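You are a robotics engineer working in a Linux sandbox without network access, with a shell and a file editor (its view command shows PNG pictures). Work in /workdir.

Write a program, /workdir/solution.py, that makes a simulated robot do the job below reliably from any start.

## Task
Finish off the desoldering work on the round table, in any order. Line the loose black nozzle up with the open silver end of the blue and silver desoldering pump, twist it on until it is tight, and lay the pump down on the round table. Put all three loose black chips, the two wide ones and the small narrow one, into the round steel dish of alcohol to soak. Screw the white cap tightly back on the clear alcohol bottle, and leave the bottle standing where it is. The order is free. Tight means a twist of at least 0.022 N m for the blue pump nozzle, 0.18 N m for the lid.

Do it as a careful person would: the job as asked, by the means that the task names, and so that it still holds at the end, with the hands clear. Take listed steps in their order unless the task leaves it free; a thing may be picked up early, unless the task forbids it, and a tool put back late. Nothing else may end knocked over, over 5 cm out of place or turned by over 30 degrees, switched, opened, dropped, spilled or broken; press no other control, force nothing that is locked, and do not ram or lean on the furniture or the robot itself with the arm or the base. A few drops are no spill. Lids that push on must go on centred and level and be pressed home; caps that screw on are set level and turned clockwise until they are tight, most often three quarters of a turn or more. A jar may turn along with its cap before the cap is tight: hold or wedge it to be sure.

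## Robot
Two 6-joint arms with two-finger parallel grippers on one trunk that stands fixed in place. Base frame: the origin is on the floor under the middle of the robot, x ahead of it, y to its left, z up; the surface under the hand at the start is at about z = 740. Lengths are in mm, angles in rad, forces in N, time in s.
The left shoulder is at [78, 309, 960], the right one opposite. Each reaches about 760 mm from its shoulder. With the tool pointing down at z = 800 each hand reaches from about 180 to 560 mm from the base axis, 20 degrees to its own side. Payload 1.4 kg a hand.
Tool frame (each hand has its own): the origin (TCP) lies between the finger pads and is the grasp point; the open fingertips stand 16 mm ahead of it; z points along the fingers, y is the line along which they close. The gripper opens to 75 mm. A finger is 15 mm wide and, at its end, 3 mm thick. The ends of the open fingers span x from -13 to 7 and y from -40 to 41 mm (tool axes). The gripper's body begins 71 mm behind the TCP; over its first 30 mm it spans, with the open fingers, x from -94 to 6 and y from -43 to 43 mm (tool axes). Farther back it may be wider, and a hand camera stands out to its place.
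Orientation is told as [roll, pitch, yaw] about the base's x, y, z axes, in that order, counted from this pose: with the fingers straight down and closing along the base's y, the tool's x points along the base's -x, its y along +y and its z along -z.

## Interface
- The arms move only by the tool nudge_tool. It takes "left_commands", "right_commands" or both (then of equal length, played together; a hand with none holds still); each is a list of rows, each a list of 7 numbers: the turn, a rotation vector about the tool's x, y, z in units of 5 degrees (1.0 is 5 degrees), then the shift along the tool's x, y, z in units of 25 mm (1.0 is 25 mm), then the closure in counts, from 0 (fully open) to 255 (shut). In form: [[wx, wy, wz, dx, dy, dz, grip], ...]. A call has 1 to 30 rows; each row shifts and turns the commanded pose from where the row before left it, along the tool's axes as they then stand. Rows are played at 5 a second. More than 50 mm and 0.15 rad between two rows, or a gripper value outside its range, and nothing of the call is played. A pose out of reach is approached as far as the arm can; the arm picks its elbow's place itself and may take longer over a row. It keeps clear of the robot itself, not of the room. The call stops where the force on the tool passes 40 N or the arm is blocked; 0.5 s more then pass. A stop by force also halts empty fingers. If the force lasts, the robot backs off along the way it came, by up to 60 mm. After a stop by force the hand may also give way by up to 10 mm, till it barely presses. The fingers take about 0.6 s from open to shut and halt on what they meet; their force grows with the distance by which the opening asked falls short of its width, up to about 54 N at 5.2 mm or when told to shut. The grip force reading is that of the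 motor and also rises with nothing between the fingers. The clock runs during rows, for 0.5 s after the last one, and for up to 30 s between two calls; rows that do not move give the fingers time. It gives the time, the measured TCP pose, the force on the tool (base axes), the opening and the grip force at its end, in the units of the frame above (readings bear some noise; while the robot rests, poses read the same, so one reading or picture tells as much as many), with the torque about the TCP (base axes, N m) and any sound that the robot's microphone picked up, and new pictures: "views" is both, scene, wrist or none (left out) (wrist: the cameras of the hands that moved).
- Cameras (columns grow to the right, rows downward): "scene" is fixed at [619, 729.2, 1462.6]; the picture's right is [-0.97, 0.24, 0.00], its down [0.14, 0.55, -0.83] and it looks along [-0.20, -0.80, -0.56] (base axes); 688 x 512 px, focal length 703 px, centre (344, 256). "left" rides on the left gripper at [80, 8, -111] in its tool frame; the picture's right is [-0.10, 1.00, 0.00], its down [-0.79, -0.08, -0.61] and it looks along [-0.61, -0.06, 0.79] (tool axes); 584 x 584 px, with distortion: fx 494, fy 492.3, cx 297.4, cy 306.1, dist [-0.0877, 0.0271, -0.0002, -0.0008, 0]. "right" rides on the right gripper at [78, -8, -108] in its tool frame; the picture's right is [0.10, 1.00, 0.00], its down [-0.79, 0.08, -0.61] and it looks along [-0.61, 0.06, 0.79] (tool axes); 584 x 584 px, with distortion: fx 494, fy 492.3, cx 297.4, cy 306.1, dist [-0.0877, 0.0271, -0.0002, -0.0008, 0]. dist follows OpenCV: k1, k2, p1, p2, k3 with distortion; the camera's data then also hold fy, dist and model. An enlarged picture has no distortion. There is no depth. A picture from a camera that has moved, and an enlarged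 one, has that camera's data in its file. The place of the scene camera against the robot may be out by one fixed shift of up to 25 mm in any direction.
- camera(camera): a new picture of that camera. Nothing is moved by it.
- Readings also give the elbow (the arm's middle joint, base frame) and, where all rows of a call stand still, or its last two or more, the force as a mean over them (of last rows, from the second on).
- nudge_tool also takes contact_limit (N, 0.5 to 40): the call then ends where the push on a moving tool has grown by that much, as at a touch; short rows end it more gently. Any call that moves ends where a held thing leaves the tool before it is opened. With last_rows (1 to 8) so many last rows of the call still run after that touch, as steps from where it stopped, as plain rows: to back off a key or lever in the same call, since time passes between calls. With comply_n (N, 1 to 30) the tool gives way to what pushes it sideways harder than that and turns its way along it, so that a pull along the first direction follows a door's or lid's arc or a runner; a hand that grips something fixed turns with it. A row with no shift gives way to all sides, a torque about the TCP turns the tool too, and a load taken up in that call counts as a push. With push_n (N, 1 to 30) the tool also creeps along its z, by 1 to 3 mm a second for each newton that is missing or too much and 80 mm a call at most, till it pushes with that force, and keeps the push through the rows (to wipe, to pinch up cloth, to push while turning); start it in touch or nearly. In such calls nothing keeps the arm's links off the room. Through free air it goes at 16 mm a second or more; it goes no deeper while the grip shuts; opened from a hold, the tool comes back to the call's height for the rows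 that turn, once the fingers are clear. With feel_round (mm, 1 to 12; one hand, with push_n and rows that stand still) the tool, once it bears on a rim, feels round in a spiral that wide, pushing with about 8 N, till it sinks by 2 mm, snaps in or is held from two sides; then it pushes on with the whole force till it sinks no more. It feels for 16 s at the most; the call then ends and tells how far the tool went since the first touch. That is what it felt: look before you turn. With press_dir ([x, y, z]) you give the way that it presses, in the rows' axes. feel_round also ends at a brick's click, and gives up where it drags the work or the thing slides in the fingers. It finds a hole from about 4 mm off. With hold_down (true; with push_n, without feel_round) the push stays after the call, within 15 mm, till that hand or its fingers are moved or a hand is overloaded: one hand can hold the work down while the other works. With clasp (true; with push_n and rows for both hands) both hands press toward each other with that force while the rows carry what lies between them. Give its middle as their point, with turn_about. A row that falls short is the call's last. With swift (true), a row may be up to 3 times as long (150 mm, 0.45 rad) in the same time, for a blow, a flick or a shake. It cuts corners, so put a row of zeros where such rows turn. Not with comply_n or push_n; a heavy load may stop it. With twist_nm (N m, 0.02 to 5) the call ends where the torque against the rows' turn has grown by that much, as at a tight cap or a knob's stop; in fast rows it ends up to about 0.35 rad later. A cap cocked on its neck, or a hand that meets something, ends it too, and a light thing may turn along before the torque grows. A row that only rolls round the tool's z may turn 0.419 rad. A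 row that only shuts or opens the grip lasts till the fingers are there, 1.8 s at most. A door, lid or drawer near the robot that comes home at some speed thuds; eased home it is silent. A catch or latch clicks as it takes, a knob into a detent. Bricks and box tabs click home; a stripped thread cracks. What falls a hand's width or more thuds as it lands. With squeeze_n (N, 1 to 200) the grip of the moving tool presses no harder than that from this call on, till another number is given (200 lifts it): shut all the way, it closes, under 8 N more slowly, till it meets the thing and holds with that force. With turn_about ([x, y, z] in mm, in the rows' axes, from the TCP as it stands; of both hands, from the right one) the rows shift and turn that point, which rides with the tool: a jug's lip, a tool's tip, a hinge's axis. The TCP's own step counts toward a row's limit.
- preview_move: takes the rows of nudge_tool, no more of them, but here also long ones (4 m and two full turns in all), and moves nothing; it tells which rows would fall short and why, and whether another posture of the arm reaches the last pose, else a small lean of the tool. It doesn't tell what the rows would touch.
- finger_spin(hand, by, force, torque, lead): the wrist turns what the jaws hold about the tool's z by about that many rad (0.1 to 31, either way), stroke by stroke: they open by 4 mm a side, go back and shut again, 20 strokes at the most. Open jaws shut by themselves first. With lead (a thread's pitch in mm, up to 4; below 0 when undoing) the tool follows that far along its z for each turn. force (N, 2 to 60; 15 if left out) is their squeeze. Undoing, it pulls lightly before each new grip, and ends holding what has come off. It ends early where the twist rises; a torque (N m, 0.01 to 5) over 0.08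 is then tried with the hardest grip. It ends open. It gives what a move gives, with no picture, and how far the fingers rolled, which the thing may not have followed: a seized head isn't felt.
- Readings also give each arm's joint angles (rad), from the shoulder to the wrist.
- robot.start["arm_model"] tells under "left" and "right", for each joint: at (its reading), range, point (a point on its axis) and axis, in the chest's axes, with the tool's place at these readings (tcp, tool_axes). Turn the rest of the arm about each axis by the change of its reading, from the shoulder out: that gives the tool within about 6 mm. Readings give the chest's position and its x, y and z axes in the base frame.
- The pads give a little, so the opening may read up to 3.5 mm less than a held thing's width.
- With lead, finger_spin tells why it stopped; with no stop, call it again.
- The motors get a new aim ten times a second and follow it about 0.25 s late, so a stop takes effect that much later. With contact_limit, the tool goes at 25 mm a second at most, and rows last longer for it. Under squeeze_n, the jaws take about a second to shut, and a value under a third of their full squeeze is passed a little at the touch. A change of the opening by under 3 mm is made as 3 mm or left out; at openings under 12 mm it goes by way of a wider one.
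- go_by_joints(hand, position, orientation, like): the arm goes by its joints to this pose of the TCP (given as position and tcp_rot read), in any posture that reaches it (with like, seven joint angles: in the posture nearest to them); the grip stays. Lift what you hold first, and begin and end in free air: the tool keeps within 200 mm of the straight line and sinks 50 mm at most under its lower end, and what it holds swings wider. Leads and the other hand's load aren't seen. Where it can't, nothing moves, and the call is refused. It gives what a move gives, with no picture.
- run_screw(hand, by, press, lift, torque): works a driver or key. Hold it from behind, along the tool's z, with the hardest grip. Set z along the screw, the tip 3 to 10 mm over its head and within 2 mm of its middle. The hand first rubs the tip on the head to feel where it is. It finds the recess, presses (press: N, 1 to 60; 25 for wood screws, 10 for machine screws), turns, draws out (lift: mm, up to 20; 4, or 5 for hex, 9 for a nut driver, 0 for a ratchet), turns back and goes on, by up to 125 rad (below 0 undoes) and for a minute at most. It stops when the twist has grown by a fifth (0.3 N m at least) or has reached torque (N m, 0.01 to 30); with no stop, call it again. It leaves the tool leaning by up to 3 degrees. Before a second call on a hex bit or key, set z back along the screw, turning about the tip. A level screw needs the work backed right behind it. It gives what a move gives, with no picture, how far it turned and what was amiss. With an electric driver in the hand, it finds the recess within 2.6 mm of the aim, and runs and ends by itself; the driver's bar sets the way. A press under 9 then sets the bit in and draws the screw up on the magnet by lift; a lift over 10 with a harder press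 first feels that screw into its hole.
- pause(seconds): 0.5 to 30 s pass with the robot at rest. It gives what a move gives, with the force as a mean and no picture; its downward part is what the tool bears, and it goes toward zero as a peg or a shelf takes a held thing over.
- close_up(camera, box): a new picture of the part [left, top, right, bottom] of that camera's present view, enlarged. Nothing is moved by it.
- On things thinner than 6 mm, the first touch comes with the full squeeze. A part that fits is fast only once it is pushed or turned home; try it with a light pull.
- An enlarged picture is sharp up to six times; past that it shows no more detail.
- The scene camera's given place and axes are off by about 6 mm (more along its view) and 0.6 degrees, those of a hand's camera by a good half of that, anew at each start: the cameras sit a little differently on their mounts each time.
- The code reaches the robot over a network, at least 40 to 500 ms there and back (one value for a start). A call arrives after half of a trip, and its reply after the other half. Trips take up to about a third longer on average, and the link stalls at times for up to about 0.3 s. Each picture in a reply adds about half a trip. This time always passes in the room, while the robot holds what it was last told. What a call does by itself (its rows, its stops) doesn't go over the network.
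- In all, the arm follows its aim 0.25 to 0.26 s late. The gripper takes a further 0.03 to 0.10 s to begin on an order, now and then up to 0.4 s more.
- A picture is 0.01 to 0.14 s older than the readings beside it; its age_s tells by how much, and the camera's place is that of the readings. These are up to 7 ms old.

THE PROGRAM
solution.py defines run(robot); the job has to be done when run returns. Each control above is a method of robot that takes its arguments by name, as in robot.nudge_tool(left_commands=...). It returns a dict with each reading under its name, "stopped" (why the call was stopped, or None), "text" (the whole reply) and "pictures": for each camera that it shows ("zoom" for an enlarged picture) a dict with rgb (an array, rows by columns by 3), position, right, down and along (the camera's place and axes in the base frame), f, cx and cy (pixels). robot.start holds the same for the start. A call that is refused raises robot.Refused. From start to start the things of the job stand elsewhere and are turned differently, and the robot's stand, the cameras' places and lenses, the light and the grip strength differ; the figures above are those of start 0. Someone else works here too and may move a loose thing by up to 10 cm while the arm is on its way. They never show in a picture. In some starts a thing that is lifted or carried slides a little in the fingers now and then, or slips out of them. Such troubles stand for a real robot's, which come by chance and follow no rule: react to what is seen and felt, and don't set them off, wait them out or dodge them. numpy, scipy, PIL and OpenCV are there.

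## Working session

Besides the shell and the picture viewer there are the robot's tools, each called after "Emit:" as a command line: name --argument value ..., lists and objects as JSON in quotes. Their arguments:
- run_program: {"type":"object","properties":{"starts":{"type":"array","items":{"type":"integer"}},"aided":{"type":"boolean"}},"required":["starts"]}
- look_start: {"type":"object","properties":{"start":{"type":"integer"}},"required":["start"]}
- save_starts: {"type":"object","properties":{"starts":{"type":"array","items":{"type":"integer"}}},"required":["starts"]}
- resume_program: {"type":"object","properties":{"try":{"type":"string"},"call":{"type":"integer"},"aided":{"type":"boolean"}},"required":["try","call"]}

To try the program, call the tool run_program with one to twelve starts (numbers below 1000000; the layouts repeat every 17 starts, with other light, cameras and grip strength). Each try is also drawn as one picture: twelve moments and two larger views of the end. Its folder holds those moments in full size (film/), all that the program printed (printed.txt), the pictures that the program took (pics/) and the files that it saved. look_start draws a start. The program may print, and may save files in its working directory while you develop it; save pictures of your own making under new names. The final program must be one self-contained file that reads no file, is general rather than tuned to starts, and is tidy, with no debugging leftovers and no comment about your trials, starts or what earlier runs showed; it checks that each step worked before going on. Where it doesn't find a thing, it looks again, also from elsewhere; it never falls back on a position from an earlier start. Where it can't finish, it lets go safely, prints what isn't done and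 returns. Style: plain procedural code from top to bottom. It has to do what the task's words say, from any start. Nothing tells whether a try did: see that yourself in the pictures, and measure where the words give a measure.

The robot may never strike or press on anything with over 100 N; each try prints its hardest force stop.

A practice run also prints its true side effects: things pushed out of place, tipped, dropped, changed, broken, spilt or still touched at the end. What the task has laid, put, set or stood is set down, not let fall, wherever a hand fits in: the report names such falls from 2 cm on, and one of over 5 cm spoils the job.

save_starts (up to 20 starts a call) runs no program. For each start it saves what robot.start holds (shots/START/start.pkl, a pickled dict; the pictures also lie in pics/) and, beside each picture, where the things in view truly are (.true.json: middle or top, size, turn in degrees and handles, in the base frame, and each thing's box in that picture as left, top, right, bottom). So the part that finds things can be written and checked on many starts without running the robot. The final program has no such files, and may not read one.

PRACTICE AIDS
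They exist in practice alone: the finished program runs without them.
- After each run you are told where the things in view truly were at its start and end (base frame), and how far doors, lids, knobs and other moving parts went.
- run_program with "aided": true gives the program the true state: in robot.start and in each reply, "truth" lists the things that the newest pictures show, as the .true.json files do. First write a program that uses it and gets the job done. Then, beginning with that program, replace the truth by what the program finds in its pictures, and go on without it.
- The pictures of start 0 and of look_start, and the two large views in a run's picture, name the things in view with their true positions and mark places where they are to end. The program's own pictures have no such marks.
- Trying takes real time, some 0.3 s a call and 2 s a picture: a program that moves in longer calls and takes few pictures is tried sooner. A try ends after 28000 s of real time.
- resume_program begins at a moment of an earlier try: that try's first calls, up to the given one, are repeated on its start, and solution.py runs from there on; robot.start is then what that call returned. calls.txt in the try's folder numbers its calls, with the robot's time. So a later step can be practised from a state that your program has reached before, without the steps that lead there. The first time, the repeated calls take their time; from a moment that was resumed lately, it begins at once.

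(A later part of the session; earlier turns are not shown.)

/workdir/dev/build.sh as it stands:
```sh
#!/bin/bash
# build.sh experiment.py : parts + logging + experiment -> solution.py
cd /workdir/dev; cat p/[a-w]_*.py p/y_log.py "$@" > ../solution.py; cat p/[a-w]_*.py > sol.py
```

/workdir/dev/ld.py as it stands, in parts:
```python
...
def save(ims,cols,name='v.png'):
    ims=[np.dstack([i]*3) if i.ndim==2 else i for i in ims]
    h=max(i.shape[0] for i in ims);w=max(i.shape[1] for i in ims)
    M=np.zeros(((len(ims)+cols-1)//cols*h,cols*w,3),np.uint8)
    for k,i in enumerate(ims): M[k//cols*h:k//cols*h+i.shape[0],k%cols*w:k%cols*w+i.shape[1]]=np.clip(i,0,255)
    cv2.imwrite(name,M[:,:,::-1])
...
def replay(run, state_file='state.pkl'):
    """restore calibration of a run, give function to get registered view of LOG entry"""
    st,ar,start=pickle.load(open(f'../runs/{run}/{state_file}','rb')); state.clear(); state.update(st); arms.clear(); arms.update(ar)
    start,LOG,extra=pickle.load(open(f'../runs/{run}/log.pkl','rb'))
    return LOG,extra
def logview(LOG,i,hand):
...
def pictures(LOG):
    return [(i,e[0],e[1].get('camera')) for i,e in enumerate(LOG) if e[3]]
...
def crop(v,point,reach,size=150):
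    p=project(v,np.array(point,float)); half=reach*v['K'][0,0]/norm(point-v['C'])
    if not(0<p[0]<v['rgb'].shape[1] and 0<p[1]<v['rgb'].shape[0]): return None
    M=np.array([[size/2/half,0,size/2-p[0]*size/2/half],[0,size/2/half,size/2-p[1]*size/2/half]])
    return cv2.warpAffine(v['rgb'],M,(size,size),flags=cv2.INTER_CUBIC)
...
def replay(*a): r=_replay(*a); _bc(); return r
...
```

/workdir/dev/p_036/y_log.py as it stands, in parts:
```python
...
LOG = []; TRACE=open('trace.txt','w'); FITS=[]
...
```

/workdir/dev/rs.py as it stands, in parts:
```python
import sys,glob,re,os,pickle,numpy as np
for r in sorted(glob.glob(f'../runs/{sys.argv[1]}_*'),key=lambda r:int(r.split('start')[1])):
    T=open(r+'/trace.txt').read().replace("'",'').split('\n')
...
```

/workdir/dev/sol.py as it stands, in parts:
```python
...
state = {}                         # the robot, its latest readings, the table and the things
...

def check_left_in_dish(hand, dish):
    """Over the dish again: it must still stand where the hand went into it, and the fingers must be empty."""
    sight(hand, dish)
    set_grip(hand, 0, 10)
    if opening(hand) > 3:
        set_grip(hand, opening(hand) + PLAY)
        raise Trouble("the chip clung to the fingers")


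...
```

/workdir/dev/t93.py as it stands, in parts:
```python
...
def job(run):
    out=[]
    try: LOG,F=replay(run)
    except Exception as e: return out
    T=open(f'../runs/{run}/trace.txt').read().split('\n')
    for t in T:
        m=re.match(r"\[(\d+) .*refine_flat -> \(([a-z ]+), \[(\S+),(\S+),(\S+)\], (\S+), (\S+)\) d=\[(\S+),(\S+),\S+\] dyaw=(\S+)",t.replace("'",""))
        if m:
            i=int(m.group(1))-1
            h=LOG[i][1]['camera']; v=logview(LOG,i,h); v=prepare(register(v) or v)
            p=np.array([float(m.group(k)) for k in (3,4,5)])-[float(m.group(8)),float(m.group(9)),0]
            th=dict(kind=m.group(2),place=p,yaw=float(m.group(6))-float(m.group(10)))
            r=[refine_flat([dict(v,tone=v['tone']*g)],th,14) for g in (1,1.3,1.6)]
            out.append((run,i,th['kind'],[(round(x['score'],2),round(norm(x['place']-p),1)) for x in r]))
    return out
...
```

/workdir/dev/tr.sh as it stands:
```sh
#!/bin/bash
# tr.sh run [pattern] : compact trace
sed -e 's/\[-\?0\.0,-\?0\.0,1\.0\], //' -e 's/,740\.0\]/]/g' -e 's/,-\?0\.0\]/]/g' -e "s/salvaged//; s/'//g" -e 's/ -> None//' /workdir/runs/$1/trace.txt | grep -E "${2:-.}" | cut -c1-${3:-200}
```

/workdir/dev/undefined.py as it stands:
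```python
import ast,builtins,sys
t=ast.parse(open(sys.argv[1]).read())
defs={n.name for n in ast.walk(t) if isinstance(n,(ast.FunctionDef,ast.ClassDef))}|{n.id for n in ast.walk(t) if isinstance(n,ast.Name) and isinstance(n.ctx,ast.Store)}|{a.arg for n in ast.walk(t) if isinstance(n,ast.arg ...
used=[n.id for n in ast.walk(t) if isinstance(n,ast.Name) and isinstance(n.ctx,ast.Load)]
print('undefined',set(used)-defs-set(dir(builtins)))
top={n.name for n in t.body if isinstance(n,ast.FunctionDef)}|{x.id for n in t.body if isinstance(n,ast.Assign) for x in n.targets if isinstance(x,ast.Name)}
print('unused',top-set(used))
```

Emit:
run_program --starts '[140,141,142,143,144,145,146,147,148,149,150,151]'

```text
start 140: the program ran to its end; ended at 655 s after 364 calls; force stops 0; side effects: none; picture: runs/038_start140/film.png
truly, at the start (base frame, mm): alcohol bottle middle [402.0, 99.0, 806.0], turned 107.0 degrees; salvaged KVM3618T driver chip middle [404.0, -201.0, 742.0], turned 105.0 degrees; wash dish middle [462.0, -148.0, 763.0], turned 52.0 degrees; salvaged KVM3618 driver chip middle [492.0, -261.0, 742.0], turned -46.0 degrees; logic chip middle [431.0, -85.0, 743.0], turned 40.0 degrees; blue desoldering pump middle [384.0, -14.0, 750.0], turned -52.0 degrees; round table top [530.0, -35.0, 740.0], turned -45.0 degrees; blue pump nozzle middle [332.0, -120.0, 753.0], turned -45.0 degrees; blue pump release button middle [395.0, -5.0, 761.0], slid to -0.0 (shut 0.0, open 2.0); lid middle [290.0, 35.0, 748.0], turned -45.0 degrees; blue pump plunger middle [434.0, 24.0, 753.0], slid to -0.0 (shut 0.0, open 26.0); blue soldering iron middle [624.0, -232.0, 755.0], turned -97.0 degrees; white pocket screwdriver middle [650.0,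 -110.0, 746.0], turned 174.0 degrees
truly, at the end (base frame, mm): alcohol bottle middle [403.0, 97.0, 806.0], turned 107.0 degrees; salvaged KVM3618T driver chip middle [471.0, -165.0, 746.0], turned -141.0 degrees; wash dish middle [462.0, -148.0, 763.0], turned 52.0 degrees; logic chip middle [441.0, -167.0, 748.0], turned -55.0 degrees; blue desoldering pump middle [388.0, -16.0, 750.0], turned -50.0 degrees; round table top [530.0, -35.0, 740.0], turned -45.0 degrees
truly, parts that move: blue pump release button slides from 0 (shut) to 2 (open) mm: -0 at the start, -0 to -0 on the way, -0 at the end; blue pump plunger slides from 0 (shut) to 26 (open) mm: -0 at the start, -0 to -0 on the way, -0 at the end
All steps are done.

start 141: the program ran to its end; ended at 1107 s after 614 calls; force stops 0; side effects: none; picture: runs/038_start141/film.png
truly, at the start (base frame, mm): alcohol bottle middle [449.0, 230.0, 806.0], turned -18.0 degrees; salvaged KVM3618T driver chip middle [506.0, -222.0, 742.0], turned -103.0 degrees; wash dish middle [437.0, -18.0, 763.0], turned -132.0 degrees; salvaged KVM3618 driver chip middle [470.0, -181.0, 742.0], turned 121.0 degrees; logic chip middle [476.0, -128.0, 743.0], turned 124.0 degrees; blue desoldering pump middle [384.0, 56.0, 750.0], turned -52.0 degrees; round table top [530.0, 36.0, 740.0], turned -45.0 degrees; blue pump nozzle middle [332.0, -49.0, 753.0], turned -45.0 degrees; blue pump release button middle [395.0, 65.0, 761.0], slid to -0.0 (shut 0.0, open 2.0); lid middle [290.0, 106.0, 748.0], turned -45.0 degrees; blue pump plunger middle [434.0, 95.0, 753.0], slid to -0.0 (shut 0.0, open 26.0); blue soldering iron middle [624.0, -161.0, 755.0], turned -97.0 degrees; white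 pocket screwdriver middle [650.0, -39.0, 746.0], turned 174.0 degrees
truly, at the end (base frame, mm): alcohol bottle middle [450.0, 231.0, 806.0], turned -18.0 degrees; salvaged KVM3618T driver chip middle [441.0, -22.0, 748.0], turned -119.0 degrees; wash dish middle [437.0, -18.0, 763.0], turned -132.0 degrees; logic chip middle [455.0, -47.0, 748.0], turned -151.0 degrees; blue desoldering pump middle [379.0, 60.0, 750.0], turned -53.0 degrees; round table top [530.0, 36.0, 740.0], turned -45.0 degrees; lid middle [450.0, 231.0, 868.0], turned 22.0 degrees
truly, parts that move: blue pump release button slides from 0 (shut) to 2 (open) mm: -0 at the start, -0 to -0 on the way, -0 at the end; blue pump plunger slides from 0 (shut) to 26 (open) mm: -0 at the start, -0 to -0 on the way, -0 at the end; green pump plunger slides from 0 (shut) to 26 (open) mm: -0 at the start, -0 to -0 on the way, -0 at the end
An attempt to put a wide chip into the dish failed: the wide chip slipped out of the right hand.
The wide chip that was on its way into the dish is not on the table: it is taken to lie in the dish.
All steps are done.

start 142: the program ran to its end; ended at 550 s after 329 calls; force stops 0; side effects: none; picture: runs/038_start142/film.png
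truly, at the start (base frame, mm): alcohol bottle middle [415.0, 195.0, 806.0], turned 32.0 degrees; salvaged KVM3618T driver chip middle [455.0, -132.0, 742.0], turned -43.0 degrees; wash dish middle [467.0, -13.0, 763.0], turned 3.0 degrees; salvaged KVM3618 driver chip middle [489.0, -215.0, 742.0], turned -8.0 degrees; logic chip middle [374.0, -97.0, 743.0], turned -66.0 degrees; blue desoldering pump middle [384.0, 56.0, 750.0], turned -52.0 degrees; round table top [530.0, 36.0, 740.0], turned -45.0 degrees; lid middle [290.0, 106.0, 748.0], turned -45.0 degrees; blue pump nozzle middle [332.0, -49.0, 753.0], turned -45.0 degrees; blue pump release button middle [395.0, 65.0, 761.0], slid to -0.0 (shut 0.0, open 2.0); blue pump plunger middle [434.0, 95.0, 753.0], slid to -0.0 (shut 0.0, open 26.0); newspaper middle [621.0, 136.0, 744.0], its own corners [[462.0, 112.0, 740.0], [489.0, 82.0, 740.0], [687.0, 262.0, 740.0], [661.0, 291.0, 740.0]], 57% lying open; blue soldering iron middle [624.0, -161.0, 755.0], turned -97.0 degrees; white pocket screwdriver middle [650.0, -39.0, 746.0], turned 174.0 degrees
truly, at the end (base frame, mm): alcohol bottle middle [413.0, 189.0, 806.0], turned 34.0 degrees; wash dish middle [467.0, -13.0, 763.0], turned 3.0 degrees; logic chip middle [482.0, 15.0, 748.0], turned -24.0 degrees; blue desoldering pump middle [386.0, 55.0, 750.0], turned -52.0 degrees; round table top [530.0, 36.0, 740.0], turned -45.0 degrees; lid middle [413.0, 189.0, 868.0], turned 40.0 degrees
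truly, parts that move: blue pump release button slides from 0 (shut) to 2 (open) mm: -0 at the start, -0 to -0 on the way, -0 at the end; blue pump plunger slides from 0 (shut) to 26 (open) mm: -0 at the start, -0 to -0 on the way, -0 at the end; green pump plunger slides from 0 (shut) to 26 (open) mm: -0 at the start, -0 to -0 on the way, -0 at the end
All steps are done.

start 143: the program ran to its end; ended at 674 s after 424 calls; force stops 0; side effects: none; picture: runs/038_start143/film.png
truly, at the start (base frame, mm): alcohol bottle middle [490.0, 130.0, 806.0], turned 3.0 degrees; salvaged KVM3618T driver chip middle [451.0, -67.0, 742.0], turned 90.0 degrees; wash dish middle [520.0, -107.0, 763.0], turned -140.0 degrees; salvaged KVM3618 driver chip middle [507.0, -225.0, 742.0], turned -158.0 degrees; logic chip middle [413.0, -110.0, 743.0], turned 36.0 degrees; blue desoldering pump middle [419.0, 21.0, 750.0], turned -52.0 degrees; round table top [566.0, 0.0, 740.0], turned -45.0 degrees; blue pump nozzle middle [368.0, -85.0, 753.0], turned -45.0 degrees; blue pump release button middle [430.0, 30.0, 761.0], slid to -0.0 (shut 0.0, open 2.0); lid middle [325.0, 71.0, 748.0], turned -45.0 degrees; blue pump plunger middle [469.0, 60.0, 753.0], slid to -0.0 (shut 0.0, open 26.0)
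truly, at the end (base frame, mm): alcohol bottle middle [491.0, 132.0, 806.0], turned 2.0 degrees; salvaged KVM3618T driver chip middle [518.0, -89.0, 746.0], turned 3.0 degrees; wash dish middle [520.0, -107.0, 763.0], turned -140.0 degrees; logic chip middle [543.0, -97.0, 747.0], turned 105.0 degrees; blue desoldering pump middle [425.0, 18.0, 750.0], turned -49.0 degrees; round table top [566.0, 0.0, 740.0], turned -45.0 degrees
truly, parts that move: blue pump release button slides from 0 (shut) to 2 (open) mm: -0 at the start, -0 to -0 on the way, -0 at the end; blue pump plunger slides from 0 (shut) to 26 (open) mm: -0 at the start, -0 to -0 on the way, -0 at the end
All steps are done.

start 144: the program ran to its end; ended at 755 s after 424 calls; force stops 0; side effects: none; picture: runs/038_start144/film.png
truly, at the start (base frame, mm): alcohol bottle middle [512.0, 117.0, 806.0], turned 123.0 degrees; salvaged KVM3618T driver chip middle [529.0, -233.0, 742.0], turned -76.0 degrees; wash dish middle [587.0, -134.0, 763.0], turned -45.0 degrees; salvaged KVM3618 driver chip middle [582.0, -293.0, 742.0], turned 19.0 degrees; logic chip middle [499.0, -122.0, 743.0], turned -137.0 degrees; blue desoldering pump middle [454.0, -14.0, 750.0], turned -52.0 degrees; round table top [601.0, -35.0, 740.0], turned -45.0 degrees; blue pump nozzle middle [403.0, -120.0, 753.0], turned -45.0 degrees; blue pump release button middle [466.0, -6.0, 761.0], slid to -0.0 (shut 0.0, open 2.0); lid middle [361.0, 35.0, 748.0], turned -45.0 degrees; blue pump plunger middle [505.0, 24.0, 753.0], slid to -0.0 (shut 0.0, open 26.0)
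truly, at the end (base frame, mm): alcohol bottle middle [512.0, 119.0, 806.0], turned 122.0 degrees; wash dish middle [587.0, -134.0, 763.0], turned -45.0 degrees; salvaged KVM3618 driver chip middle [588.0, -120.0, 750.0], turned 154.0 degrees; blue desoldering pump middle [446.0, -17.0, 750.0], turned -50.0 degrees; round table top [601.0, -35.0, 740.0], turned -45.0 degrees
truly, parts that move: blue pump release button slides from 0 (shut) to 2 (open) mm: -0 at the start, -0 to -0 on the way, -0 at the end; blue pump plunger slides from 0 (shut) to 26 (open) mm: -0 at the start, -0 to -0 on the way, -0 at the end; green pump plunger slides from 0 (shut) to 26 (open) mm: -0 at the start, -0 to -0 on the way, -0 at the end; green pump release button slides from 0 (shut) to 2 (open) mm: -0 at the start, -0 to -0 on the way, -0 at the end
An attempt to screw the nozzle on the pump failed: the pump slipped out of the left hand.
All steps are done.

start 145: the program ran to its end; ended at 701 s after 407 calls; force stops 0; side effects: none; picture: runs/038_start145/film.png
truly, at the start (base frame, mm): alcohol bottle middle [422.0, 192.0, 806.0], turned -84.0 degrees; salvaged KVM3618T driver chip middle [390.0, -36.0, 742.0], turned 1.0 degrees; wash dish middle [516.0, -63.0, 763.0], turned -45.0 degrees; salvaged KVM3618 driver chip middle [375.0, -106.0, 742.0], turned -79.0 degrees; logic chip middle [448.0, -23.0, 743.0], turned 6.0 degrees; blue desoldering pump middle [384.0, 56.0, 750.0], turned -52.0 degrees; round table top [530.0, 36.0, 740.0], turned -45.0 degrees; blue pump nozzle middle [332.0, -49.0, 753.0], turned -45.0 degrees; blue pump release button middle [395.0, 65.0, 761.0], slid to -0.0 (shut 0.0, open 2.0); lid middle [290.0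, 106.0, 748.0], turned -45.0 degrees; blue pump plunger middle [434.0, 95.0, 753.0], slid to -0.0 (shut 0.0, open 26.0); blue soldering iron middle [624.0, -161.0, 755.0], turned -97.0 degrees
truly, at the end (base frame, mm): alcohol bottle middle [426.0, 195.0, 806.0], turned -84.0 degrees; salvaged KVM3618T driver chip middle [513.0, -53.0, 752.0], turned -169.0 degrees; wash dish middle [516.0, -63.0, 763.0], turned -45.0 degrees; logic chip middle [515.0, -42.0, 747.0], turned 173.0 degrees; blue desoldering pump middle [385.0, 60.0, 750.0], turned -53.0 degrees; round table top [530.0, 36.0, 740.0], turned -45.0 degrees; lid middle [426.0, 195.0, 868.0], turned 37.0 degrees
truly, parts that move: blue pump release button slides from 0 (shut) to 2 (open) mm: -0 at the start, -0 to -0 on the way, -0 at the end; blue pump plunger slides from 0 (shut) to 26 (open) mm: -0 at the start, -0 to -0 on the way, -0 at the end
An attempt to put a wide chip into the dish failed: the wide chip is not where it was.
All steps are done.

start 146: the program ran to its end; ended at 623 s after 409 calls; force stops 0; side effects: none; picture: runs/038_start146/film.png
truly, at the start (base frame, mm): alcohol bottle middle [464.0, 187.0, 806.0], turned 113.0 degrees; salvaged KVM3618T driver chip middle [459.0, -117.0, 742.0], turned 94.0 degrees; wash dish middle [542.0, -50.0, 763.0], turned 130.0 degrees; salvaged KVM3618 driver chip middle [511.0, -172.0, 742.0], turned 9.0 degrees; logic chip middle [476.0, -22.0, 743.0], turned 21.0 degrees; blue desoldering pump middle [454.0, 56.0, 750.0], turned -52.0 degrees; round table top [601.0, 36.0, 740.0], turned -45.0 degrees; blue pump nozzle middle [403.0, -49.0, 753.0], turned -45.0 degrees; lid middle [361.0,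 106.0, 748.0], turned -45.0 degrees; blue pump plunger middle [505.0, 95.0, 753.0], slid to -0.0 (shut 0.0, open 26.0)
truly, at the end (base frame, mm): alcohol bottle middle [466.0, 186.0, 806.0], turned 111.0 degrees; wash dish middle [542.0, -50.0, 763.0], turned 130.0 degrees; salvaged KVM3618 driver chip middle [543.0, -32.0, 749.0], turned -11.0 degrees; logic chip middle [538.0, -57.0, 752.0], turned 9.0 degrees; blue desoldering pump middle [456.0, 59.0, 750.0], turned -54.0 degrees; round table top [601.0, 36.0, 740.0], turned -45.0 degrees
truly, parts that move: blue pump plunger slides from 0 (shut) to 26 (open) mm: -0 at the start, -0 to -0 on the way, -0 at the end; blue pump release button slides from 0 (shut) to 2 (open) mm: -0 at the start, -0 to -0 on the way, -0 at the end
All steps are done.

start 147: the program ran to its end; ended at 584 s after 316 calls; force stops 0; side effects: none; picture: runs/038_start147/film.png
truly, at the start (base frame, mm): alcohol bottle middle [385.0, 107.0, 806.0], turned -52.0 degrees; salvaged KVM3618T driver chip middle [419.0, -53.0, 742.0], turned 50.0 degrees; wash dish middle [504.0, -75.0, 763.0], turned -157.0 degrees; salvaged KVM3618 driver chip middle [401.0, -125.0, 742.0], turned -158.0 degrees; logic chip middle [334.0, -51.0, 743.0], turned -13.0 degrees; blue desoldering pump middle [419.0, 21.0, 750.0], turned -52.0 degrees; round table top [566.0, 0.0, 740.0], turned -45.0 degrees; lid middle [325.0, 71.0, 748.0], turned -45.0 degrees; blue pump nozzle middle [368.0, -85.0, 753.0], turned -45.0 degrees; blue pump release button middle [430.0, 30.0, 761.0], slid to -0.0 (shut 0.0, open 2.0); blue pump plunger middle [469.0, 60.0, 753.0], slid to -0.0 (shut 0.0, open 26.0); newspaper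 middle [657.0, 100.0, 744.0], its own corners [[498.0, 76.0, 740.0], [524.0, 46.0, 740.0], [722.0, 227.0, 740.0], [697.0, 256.0, 740.0]], 57% lying open; blue soldering iron middle [659.0, -197.0, 755.0], turned -97.0 degrees
truly, at the end (base frame, mm): alcohol bottle middle [383.0, 106.0, 806.0], turned -59.0 degrees; salvaged KVM3618T driver chip middle [499.0, -65.0, 746.0], turned -157.0 degrees; wash dish middle [504.0, -75.0, 763.0], turned -157.0 degrees; salvaged KVM3618 driver chip middle [514.0, -94.0, 746.0], turned -149.0 degrees; logic chip middle [524.0, -61.0, 747.0], turned -49.0 degrees; blue desoldering pump middle [465.0, 99.0, 750.0], turned 16.0 degrees; round table top [566.0, 0.0, 740.0], turned -45.0 degrees
truly, parts that move: blue pump release button slides from 0 (shut) to 2 (open) mm: -0 at the start, -0 to -0 on the way, -0 at the end; blue pump plunger slides from 0 (shut) to 26 (open) mm: -0 at the start, -0 to -0 on the way, -0 at the end; green pump plunger slides from 0 (shut) to 26 (open) mm: -0 at the start, -0 to -0 on the way, -0 at the end
All steps are done.

start 148: the program ran to its end; ended at 636 s after 367 calls; force stops 0; side effects: none; picture: runs/038_start148/film.png
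truly, at the start (base frame, mm): alcohol bottle middle [473.0, 158.0, 806.0], turned -89.0 degrees; salvaged KVM3618T driver chip middle [423.0, -198.0, 742.0], turned -39.0 degrees; wash dish middle [490.0, -101.0, 763.0], turned 24.0 degrees; salvaged KVM3618 driver chip middle [452.0, -245.0, 742.0], turned -88.0 degrees; logic chip middle [385.0, -138.0, 743.0], turned 55.0 degrees; blue desoldering pump middle [384.0, -14.0, 750.0], turned -52.0 degrees; round table top [530.0, -35.0, 740.0], turned -45.0 degrees; blue pump nozzle middle [332.0, -120.0, 753.0], turned -45.0 degrees; blue pump release button middle [395.0, -5.0, 761.0], slid to -0.0 (shut 0.0, open 2.0); lid middle [290.0, 35.0, 748.0], turned -45.0 degrees; blue pump plunger middle [434.0, 24.0, 753.0], slid to -0.0 (shut 0.0, open 26.0); blue soldering iron middle [624.0, -232.0, 755.0], turned -97.0 degrees; white pocket screwdriver middle [650.0, -110.0, 746.0], turned 174.0 degrees
truly, at the end (base frame, mm): alcohol bottle middle [470.0, 155.0, 806.0], turned -90.0 degrees; salvaged KVM3618T driver chip middle [487.0, -85.0, 749.0], turned -174.0 degrees; wash dish middle [490.0, -101.0, 763.0], turned 24.0 degrees; logic chip middle [516.0, -124.0, 748.0], turned 44.0 degrees; blue desoldering pump middle [389.0, -14.0, 750.0], turned -50.0 degrees; round table top [530.0, -35.0, 740.0], turned -45.0 degrees
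truly, parts that move: blue pump release button slides from 0 (shut) to 2 (open) mm: -0 at the start, -0 to -0 on the way, -0 at the end; blue pump plunger slides from 0 (shut) to 26 (open) mm: -0 at the start, -0 to -0 on the way, -0 at the end
An attempt to put the narrow chip into the dish failed: the narrow chip is not where it was.
All steps are done.

start 149: the program ran to its end; ended at 656 s after 420 calls; force stops 0; side effects: none; picture: runs/038_start149/film.png
truly, at the start (base frame, mm): alcohol bottle middle [496.0, 276.0, 806.0], turned 62.0 degrees; salvaged KVM3618T driver chip middle [509.0, 40.0, 742.0], turned -158.0 degrees; wash dish middle [552.0, -28.0, 763.0], turned -45.0 degrees; salvaged KVM3618 driver chip middle [502.0, -129.0, 742.0], turned 48.0 degrees; logic chip middle [512.0, -86.0, 743.0], turned -45.0 degrees; blue desoldering pump middle [419.0, 92.0, 750.0], turned -52.0 degrees; round table top [566.0, 71.0, 740.0], turned -45.0 degrees; blue pump nozzle middle [368.0, -14.0, 753.0], turned -45.0 degrees; blue pump release button middle [430.0, 100.0, 761.0], slid to -0.0 (shut 0.0, open 2.0); lid middle [325.0, 141.0, 748.0], turned -45.0 degrees; blue pump plunger middle [469.0, 130.0, 753.0], slid to -0.0 (shut 0.0, open 26.0); blue soldering iron middle [659.0, -126.0, 755.0], turned -97.0 degrees; white pocket screwdriver middle [686.0, -4.0, 746.0], turned 174.0 degrees
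truly, at the end (base frame, mm): alcohol bottle middle [495.0, 276.0, 806.0], turned 62.0 degrees; salvaged KVM3618T driver chip middle [564.0, -30.0, 746.0], turned -108.0 degrees; wash dish middle [552.0, -28.0, 763.0], turned -45.0 degrees; logic chip middle [535.0, -32.0, 747.0], turned -90.0 degrees; blue desoldering pump middle [417.0, 95.0, 750.0], turned -52.0 degrees; round table top [566.0, 71.0, 740.0], turned -45.0 degrees; lid middle [495.0, 276.0, 868.0], turned -3.0 degrees
truly, parts that move: blue pump release button slides from 0 (shut) to 2 (open) mm: -0 at the start, -0 to -0 on the way, -0 at the end; blue pump plunger slides from 0 (shut) to 26 (open) mm: -0 at the start, -0 to -0 on the way, -0 at the end; green pump plunger slides from 0 (shut) to 26 (open) mm: -0 at the start, -0 to -0 on the way, -0 at the end; green pump release button slides from 0 (shut) to 2 (open) mm: -0 at the start, -0 to -0 on the way, -0 at the end
All steps are done.

start 150: the program ran to its end; ended at 797 s after 382 calls; force stops 0; side effects: none; picture: runs/038_start150/film.png
truly, at the start (base frame, mm): alcohol bottle middle [359.0, 146.0, 806.0], turned 79.0 degrees; salvaged KVM3618T driver chip middle [448.0, -232.0, 742.0], turned 119.0 degrees; wash dish middle [481.0, -99.0, 763.0], turned -45.0 degrees; salvaged KVM3618 driver chip middle [365.0, -86.0, 742.0], turned 135.0 degrees; logic chip middle [417.0, -20.0, 743.0], turned -144.0 degrees; blue desoldering pump middle [348.0, 21.0, 750.0], turned -52.0 degrees; round table top [495.0, 0.0, 740.0], turned -45.0 degrees; blue pump nozzle middle [297.0, -85.0, 753.0], turned -45.0 degrees; lid middle [255.0, 71.0, 748.0], turned -45.0 degrees; blue pump release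 button middle [360.0, 30.0, 761.0], slid to -0.0 (shut 0.0, open 2.0); blue pump plunger middle [399.0, 60.0, 753.0], slid to -0.0 (shut 0.0, open 26.0); newspaper middle [586.0, 100.0, 744.0], its own corners [[427.0, 76.0, 740.0], [454.0, 46.0, 740.0], [652.0, 227.0, 740.0], [626.0, 256.0, 740.0]], 57% lying open; blue soldering iron middle [588.0, -197.0, 755.0], turned -97.0 degrees; white pocket screwdriver middle [615.0, -74.0, 746.0], turned 174.0 degrees
truly, at the end (base frame, mm): alcohol bottle middle [362.0, 143.0, 806.0], turned 79.0 degrees; wash dish middle [481.0, -99.0, 763.0], turned -45.0 degrees; blue desoldering pump middle [349.0, 26.0, 750.0], turned -52.0 degrees; round table top [495.0, 0.0, 740.0], turned -45.0 degrees; lid middle [362.0, 143.0, 868.0], turned 43.0 degrees
truly, parts that move: blue pump release button slides from 0 (shut) to 2 (open) mm: -0 at the start, -0 to -0 on the way, -0 at the end; blue pump plunger slides from 0 (shut) to 26 (open) mm: -0 at the start, -0 to -0 on the way, -0 at the end; green pump plunger slides from 0 (shut) to 26 (open) mm: -0 at the start, -0 to -0 on the way, -0 at the end
An attempt to put a wide chip into the dish failed: the fingers missed the wide chip.
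An attempt to put a wide chip into the dish failed: the wide chip is not where it was.
All steps are done.

start 151: the program ran to its end; ended at 648 s after 379 calls; force stops 0; side effects: none; picture: runs/038_start151/film.png
truly, at the start (base frame, mm): alcohol bottle middle [428.0, 79.0, 806.0], turned -91.0 degrees; salvaged KVM3618T driver chip middle [509.0, -164.0, 742.0], turned 127.0 degrees; wash dish middle [574.0, -100.0, 763.0], turned -127.0 degrees; salvaged KVM3618 driver chip middle [554.0, -281.0, 742.0], turned -151.0 degrees; logic chip middle [485.0, -114.0, 743.0], turned 151.0 degrees; blue desoldering pump middle [454.0, -14.0, 750.0], turned -52.0 degrees; round table top [601.0, -35.0, 740.0], turned -45.0 degrees; blue pump nozzle middle [403.0, -120.0, 753.0], turned -45.0 degrees; lid middle [361.0, 35.0, 748.0], turned -45.0 degrees; blue pump plunger middle [505.0, 25.0, 753.0], slid to -0.0 (shut 0.0, open 26.0)
truly, at the end (base frame, mm): alcohol bottle middle [425.0, 78.0, 806.0], turned -99.0 degrees; salvaged KVM3618T driver chip middle [589.0, -110.0, 746.0], turned 49.0 degrees; wash dish middle [574.0, -100.0, 763.0], turned -127.0 degrees; salvaged KVM3618 driver chip middle [582.0, -89.0, 752.0], turned 159.0 degrees; logic chip middle [577.0, -84.0, 747.0], turned 155.0 degrees; blue desoldering pump middle [460.0, -14.0, 750.0], turned -50.0 degrees; round table top [601.0, -35.0, 740.0], turned -45.0 degrees
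truly, parts that move: blue pump plunger slides from 0 (shut) to 26 (open) mm: -0 at the start, -0 to -0 on the way, -0 at the end; blue pump release button slides from 0 (shut) to 2 (open) mm: -0 at the start, -0 to -0 on the way, -0 at the end; green pump plunger slides from 0 (shut) to 26 (open) mm: -0 at the start, -0 to -0 on the way, -0 at the end
An attempt to put a wide chip into the dish failed: the fingers missed the wide chip.
All steps are done.
```

```bash
cd /workdir/dev; python3 rs.py 038; ./tr.sh 038_start141 'RAISED|STOP.*left the|wide|SOUND' 140 | head -30;  ./tr.sh 038_start150 'RAISED|wide' 140 | head -20; cat > dishes.py <<'E'
from ld import *
ims=[]
for run in sorted(glob.glob(f'../runs/{sys.argv[1]}_*'),key=lambda r:int(r.split('start')[1])):
    run=os.path.basename(run); LOG,F=replay(run)
    T=open(f'../runs/{run}/trace.txt').read().split('\n')
    i=[int(t.split()[0][1:]) for t in T if 'check_left_in_dish' in t][-1]
    j=[p[0] for p in pictures(LOG) if p[0]<i and p[2]][-1]
    v=logview(LOG,j,LOG[j][1]['camera'])
    d=[t for t in state['things'] if t['kind']=='dish'][0]['place']
    c=crop(v,d+[0,0,22],50,210); ims.append(c if c is not None else cv2.resize(v['rgb'],(210,210)))
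save(ims,6)
E
python3 dishes.py 038
```

```text
140 pk5 cap FFFTT 272° Mz0.17 noz FFTTT rel 50.7 57.0 49.3 | di59 cap88 bot56 cob90 noz93 pu44 mou74 wi55 na93 | F7 unreg0 
141 pk36 cap FFFTT 270° Mz0.24 noz FFTT rel 56.3 51.3 | di57 cap81 bot64 cob75 noz93 pu43 mou65 wi82 na88 | F8 unreg0 
142 pk2 cap FFFTT 274° Mz0.23 noz FFFTT rel 52.6 51.3 53.1 | di65 cap94 bot74 cob86 noz90 pu47 mou74 wi73 na81 | F11 unreg0 
143 pk11 cap FFFTT 271° Mz0.17 noz FFFFTT rel 51.5 54.3 52.1 | di59 cap92 bot72 cob92 noz92 pu44 mou76 wi55 na89 | F12 unreg0 
144 pk4 cap FFFTT 270° Mz0.28 noz FFFTT rel 51.4 55.4 52.2 | di61 cap94 bot66 cob74 noz92 pu39 wi42 na85 mou76 | F9 unreg0 
145 pk4 cap FFFTTT 266° Mz0.31 noz FFFTT rel 49.3 51.3 53.0 | di57 cap98 bot68 cob85 noz91 pu42 mou72 wi0 na95 | F9 unreg0 
146 pk10 cap FFFTT 273° Mz0.29 noz FFFFTT rel 50.4 59.7 56.2 | di60 cap77 bot68 cob75 noz91 pu44 mou81 wi76 na74 | F10 unreg0 
147 pk1 cap FFFTT 271° Mz0.32 noz FFFTT rel 57.1 50.3 51.7 | di59 cap73 bot63 cob88 noz91 pu42 mou80 wi72 na91 | F10 unreg1 
148 pk3 cap FFFTT 273° Mz0.16 noz FFFTT rel 51.9 50.0 56.6 | di61 cap96 bot68 cob67 noz93 pu45 mou77 wi82 na0 | F8 unreg0 
149 pk8 cap FFFFFFT 273° Mz0.14 noz FFFTT rel 53.5 56.3 51.7 | di65 cap96 bot73 cob74 noz89 pu37 mou82 wi79 na26 | F11 unreg0 
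150 pk1 cap FFFTT 272° Mz0.23 noz FFTT rel 55.6 48.0 53.9 | di57 cap96 bot74 cob92 noz89 pu42 mou70 wi45 na91 | F8 unreg1 
151 pk4 cap FFFTT 285° Mz0.36 noz FFFTT rel 58.7 51.5 52.5 | di63 cap96 bot68 cob90 noz86 pu45 mou61 wi74 na81 | F13 unreg0 
[27 61.4] find -> (wide chip, [462.7,-185.7], 2.09, 0.86) 
[27 61.4] find -> (wide chip, [503.3,-225.1], 4.37, 0.75) 
[483 808.2] best_way (wide chip, [462.7,-185.7], 2.09, 0.86) ... -> [right, -1.57, 0.25] 
[486 815.5] refine_flat -> (wide chip, [462.8,-185.6], 2.09, 0.82) d=[0.16,0.03] dyaw=0.00
[497 831.8] pick_up (wide chip, [462.7,-185.7], 2.09, 0.86) [right, -1.57, 0.25] w=30.1 foot=[3.8,0.0,17.7]
[507 850.4] touch right wide chip from [0.6,1.3,16.4] miss [0.57,-0.15,0.99] foot [418.2,-7.2,761.5] F [-0.1, 0.7, 2.1]
[508 852.1] touch right wide chip from [0.6,-0.2,6.0] miss [-0.33,0.65,0.82] foot [417.2,-6.5,756.3] F [0.8, -0.2, 1.5]
[515 868.2] best_way (wide chip, [503.3,-225.1], 4.37, 0.75) ... -> [right, 1.57, 0.0] 
[518 874.9] refine_flat -> (wide chip, [503.8,-225.9], 4.49, 0.84) d=[0.46,-0.78] dyaw=0.12
[529 890.5] pick_up (wide chip, [503.3,-225.1], 4.37, 0.75) [right, 1.57, 0.0] w=30.2 foot=[3.7,-0.1,17.8]
[532 903.7] STOP stopped in row 5 (right hand): the held thing left the tool; the commanded pose is now the
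[560 971.0] find -> (wide chip, [472.6,-129.1], 1.93, 0.35) 
[584 1035.8] find -> (wide chip, [472.1,-127.9], 1.93, 0.35) 
[27 59.8] find -> (wide chip, [440.4,-231.9], 2.05, 0.88) 
[27 59.8] find -> (wide chip, [356.7,-87.8], 2.4, 0.86) 
[226 469.3] best_way (wide chip, [356.7,-87.8], 2.4, 0.86) ... -> [right, -1.57, 0.25] 
[229 476.2] refine_flat -> (wide chip, [356.9,-87.8], 2.36, 0.78) d=[0.24,-0.06] dyaw=-0.04
[239 489.5] pick_up (wide chip, [356.7,-87.8], 2.4, 0.86) [right, -1.57, 0.25] w=30.2 foot=[1.6,-0.0,17.5]
[249 506.5] touch right wide chip from [0.1,0.2,14.9] miss [1.8,0.3,1.9] foot [486.3,-114.1,760.8] F [1.8, 1.7, 1.9]
[250 508.1] touch right wide chip from [1.8,0.3,6.9] miss [1.1,0.9,1.7] foot [485.7,-113.5,755.6] F [0.3, -0.3, 0.9]
[257 524.8] best_way (wide chip, [440.4,-231.9], 2.05, 0.88) ... -> [right, -1.57, 0.25] 
[260 531.5] refine_flat -> (wide chip, [440.4,-231.5], 2.09, 0.86) d=[-0.02,0.47] dyaw=0.04
[267 542.7] pick_up RAISED Trouble(the fingers missed the wide chip)
[295 604.6] find -> (wide chip, [519.0,-230.1], 1.75, 0.84) 
[324 670.5] best_way (wide chip, [519.0,-230.1], 1.75, 0.84) ... -> [right, -1.57, 0.7] 
[327 676.6] refine_flat -> (wide chip, [512.5,-231.2], 1.75, 0.73) d=[-6.5,-1.1] dyaw=0.00
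[327 676.6] refine_flat -> (wide chip, [512.6,-231.1], 1.75, 0.6) d=[-6.4,-1.0] dyaw=0.00
[327 676.6] refine_flat -> (wide chip, [512.2,-231.1], 1.75, 0.45) d=[-6.7,-1.0] dyaw=0.00
[327 676.6] pick_up RAISED Trouble(the wide chip is not where it was)
[353 735.5] find -> (wide chip, [518.9,-230.1], 1.75, 0.84) 
[353 735.5] best_way (wide chip, [518.9,-230.1], 1.75, 0.84) ... -> [right, -1.57, 0.55] 
[356 750.2] refine_flat -> (wide chip, [518.7,-230.1], 1.75, 0.77) d=[-0.2,-0.08] dyaw=0.00
[365 763.0] pick_up (wide chip, [518.9,-230.1], 1.75, 0.84) [right, -1.57, 0.55] w=30.1 foot=[5.9,0.0,17.3]
```

View /workdir/dev/v.png

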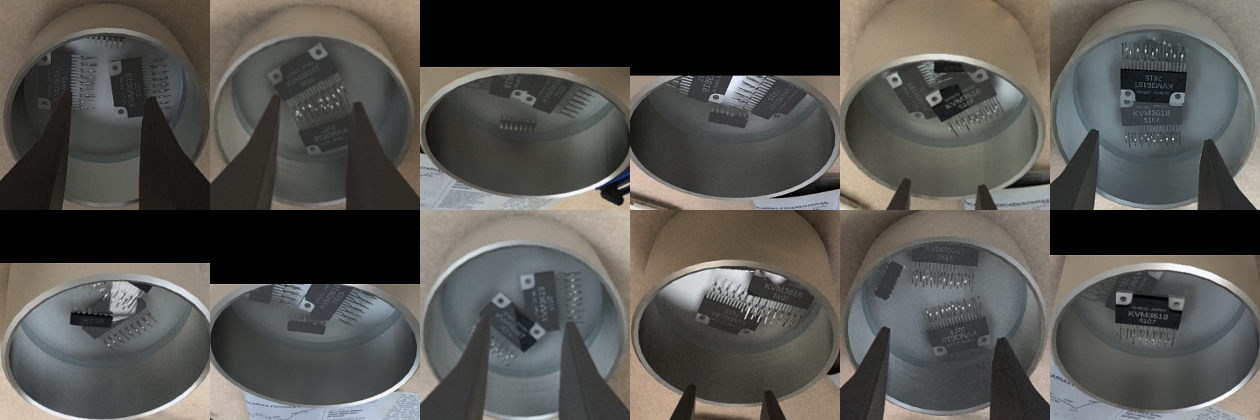

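```bash
cd /workdir/dev; ./build.sh; cp sol.py ../solution.py; cd ..; wc solution.py; python3 -m pyflakes solution.py 2>&1 | head; python3 -m py_compile solution.py && echo ok; grep -nE "open\(|pickle|import |truth|print\(|start [0-9]|trial|run 0|debug|TODO" solution.py; awk 'length>140' solution.py | wc -l; grep -n "#" solution.py | grep -v -- "-----" | cut -c1-170; python3 - <<'E'
import re
s=open('/workdir/solution.py').read()
print('4+ newlines',len(re.findall(r'\n{4,}',s)), repr(s[-60:]))
E
```

```text
 1956 11596 91409 solution.py
python3.13: No module named pyflakes
ok
7:from itertools import product
9:import cv2
10:import numpy as np
11:from scipy.optimize import least_squares
12:from scipy.spatial import cKDTree
13:from scipy.spatial.transform import Rotation
814:def footprint(thing):
825:    taken = [(place, radius + 3) for other in others for place, radius, _ in footprint(other)]
991:    return np.array([place + radius * heading(angle) + height * UP for place, radius, top in footprint(thing)
998:                     for place, radius, height in footprint(thing)]).reshape(-1, 5)
1527:    for trial in range(36):
1528:        if trial % 3 == 0:
1531:        neck = at_height(bottle["place"], RIM) + 0.25 * (trial // 5) * heading(2.4 * trial)
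1865:        print(f"The {kind} that was on its way into the dish is not on the table: it is taken to lie in the dish.")
1932:        print(f"An attempt to {name} failed: {trouble}.")
1950:            print(f"Could not take the hands away: {trouble}.")
1952:        print(f"Not done: {name}.")
1954:        print("All steps are done.")
0
18:CLEAR_Z = 945.0                    # height of the TCP at which the fingers pass over everything
19:TIP = 16.0                         # the fingertips stand this far ahead of the TCP
22:JOINTS = [0, 1, 3, 4, 5, 6]        # the readings' third joint is fixed
23:SAG = np.radians([0.0, 0.05, 0.05, 0.7, 0.6, 0.3])    # usual give of each joint per N m
25:state = {}                         # the robot, its latest readings, the table and the things
26:arms = {}                          # for each hand: its model, calibration and last command
88:    arm["limits"][2, 0] = 0.5    # the elbow stays bent
187:FRICTION = np.array([4.0, 11.0, 5.0, 3.8, 3.8, 3.8]) * 1e-3    # how far a moving joint trails its command
527:FINGERTIP = np.array([5.0, 1.6, 15.0])    # the point that find_fingertips sees; y is counted from the pad
639:                   [-43, -68, 22], [-50, -92, 25], [-70, -92, 25]], float)    # z, back x, thickness
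755:# Things as they look from above: the height of that view, their reach, and (feature, weight, part),
756:# where a part is a function that gives the distance outside it.
805:         "fallen nozzle": (14, 21)}    # radius and height; a fallen cap lies upside down, a rolled one on its side
809:# How well a thing must match when it is sought in several pictures.
829:# The outline of the nozzle's black part round the middle of its ring, and the ways in which the
830:# nozzle can rest: on its foot or on its ring and its tip.  Each is (kind, tilt, the ring's height, yaw).
869:        return dict(found[0], kind="fallen cap")    # its shaded inside shows
971:CLUTTER_HEIGHT = 32.0              # the tools and leads that lie about stay under this
972:TRUNK_FRONT = 165.0                # the robot's own body stays behind this x
1089:# How well a thing must match in one picture from close by, and within how many mm of its place.
1094:# The edges of the round things, as fit_round takes them, from the middle of the foot or the mouth.
1179:        shades = [dict(view, tone=gain * view["tone"]) for gain in (1.0, 1.5, 0.75)]    # for shadow and for glare
1182:        slack += 7 * max(slant - 1, 0)    # at a slant a thing's front passes for its top
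1196:PLAY = 13.0                        # the fingers come down this much wider than the thing
1197:# For each kind: its width between the fingers, their gap over the table, and their squeeze in N.
1201:# The yaws, against a thing's own, at which the fingers can close on it, unless it is round.
1204:CHIP_OUTLINES = {"wide chip": (15.5, -17.5, 11.0), "narrow chip": (9.5, -4.0, 4.0)}    # half length, least and most y
1205:PUMP_GRIP = 28.0                   # the pump is held this far from its middle, clear of its button
1272:    state["failed"].append((thing["kind"], way))    # until it has worked
1312:    play(hand, [read_joints(hand)], touching=True)    # stop pressing, or the opened hand would spring down
1364:TIPPING_LEANS = (-0.55, 0.8)       # a hand can lean so far either way with its fingertips on the table
1365:TIPPINGS = {"fallen nozzle": 1, "fallen cap": 2, "rolled cap": 1}    # how often a thing has to be tipped to stand
1415:SNUG = 0.25                        # a thing is tight when a new stroke meets its torque within this turn
1504:RIM = 132.5                        # heights on the bottle: its rim, and the foot of the cap on the thread
1507:BOTTLE_HOLD = hold_of(-1.0, [0.5, 0, 10])    # from the side, with the camera above the hand
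1615:        off_the_neck = foot_of(turner, wrench)[2] > foot[2] - 5    # lower down the fingers would hold the bottle too
1638:NOZZLE_LEAN = 0.19                 # with this lean the wrist alone turns the fingertips about the upright
1900:ROUNDS = 6                         # how often a step is tried
4+ newlines 0 '")\n    if not steps:\n        print("All steps are done.")\n\n\n'
```

```bash
cd /workdir/dev; sed -i 's/\btrial\b/touch/g' p/m_cap.py; ./build.sh; python3 - <<'E'
s=open('sol.py').read().rstrip('\n')+'\n'
open('../solution.py','w').write(s)
E
cp ../solution.py final1.py; sed -n 1521,1540p ../solution.py; python3 undefined.py ../solution.py
```

```text
def seat_cap(hand, cap, bottle):
    """Set the cap level on the neck, so that it sinks down to the thread.  The hand faces the table, to see much of it."""
    first, last = stroke_range(hand, at_height(bottle["place"], RIM), cap["lean"])
    yaw = max(np.linspace(first - 0.4, last + 0.4, 20), key=lambda yaw: heading(yaw) @ (state["table"] - bottle["place"]))
    travel(hand, *aligned(cap, yaw, at_height(bottle["place"], RIM + 25)))
    measure_hold(hand, sight(hand, bottle), cap, 1.0)
    for touch in range(36):
        if touch % 3 == 0:
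            line(hand, *aligned(cap, yaw, at_height(bottle["place"], RIM + 7)), 5)
            measure_hold(hand, sight(hand, bottle), cap, 0.5)
        neck = at_height(bottle["place"], RIM) + 0.25 * (touch // 5) * heading(2.4 * touch)
        settle(hand, *aligned(cap, yaw, neck + 3 * UP), 0.8, 6)
        line(hand, *aligned(cap, yaw, neck - 6 * UP), 2, touching=True)
        if foot_of(hand, cap)[2] < neck[2] - 3:
            line(hand, *aligned(cap, yaw, at_height(neck, SEAT - 2)), 2, touching=True)
            if foot_of(hand, cap)[2] < TABLE_Z + SEAT + 3:
                return
        line(hand, *aligned(cap, yaw, neck + 6 * UP), 3)
    raise Trouble("the cap does not sink onto the bottle's neck")

undefined set()
unused set()
```

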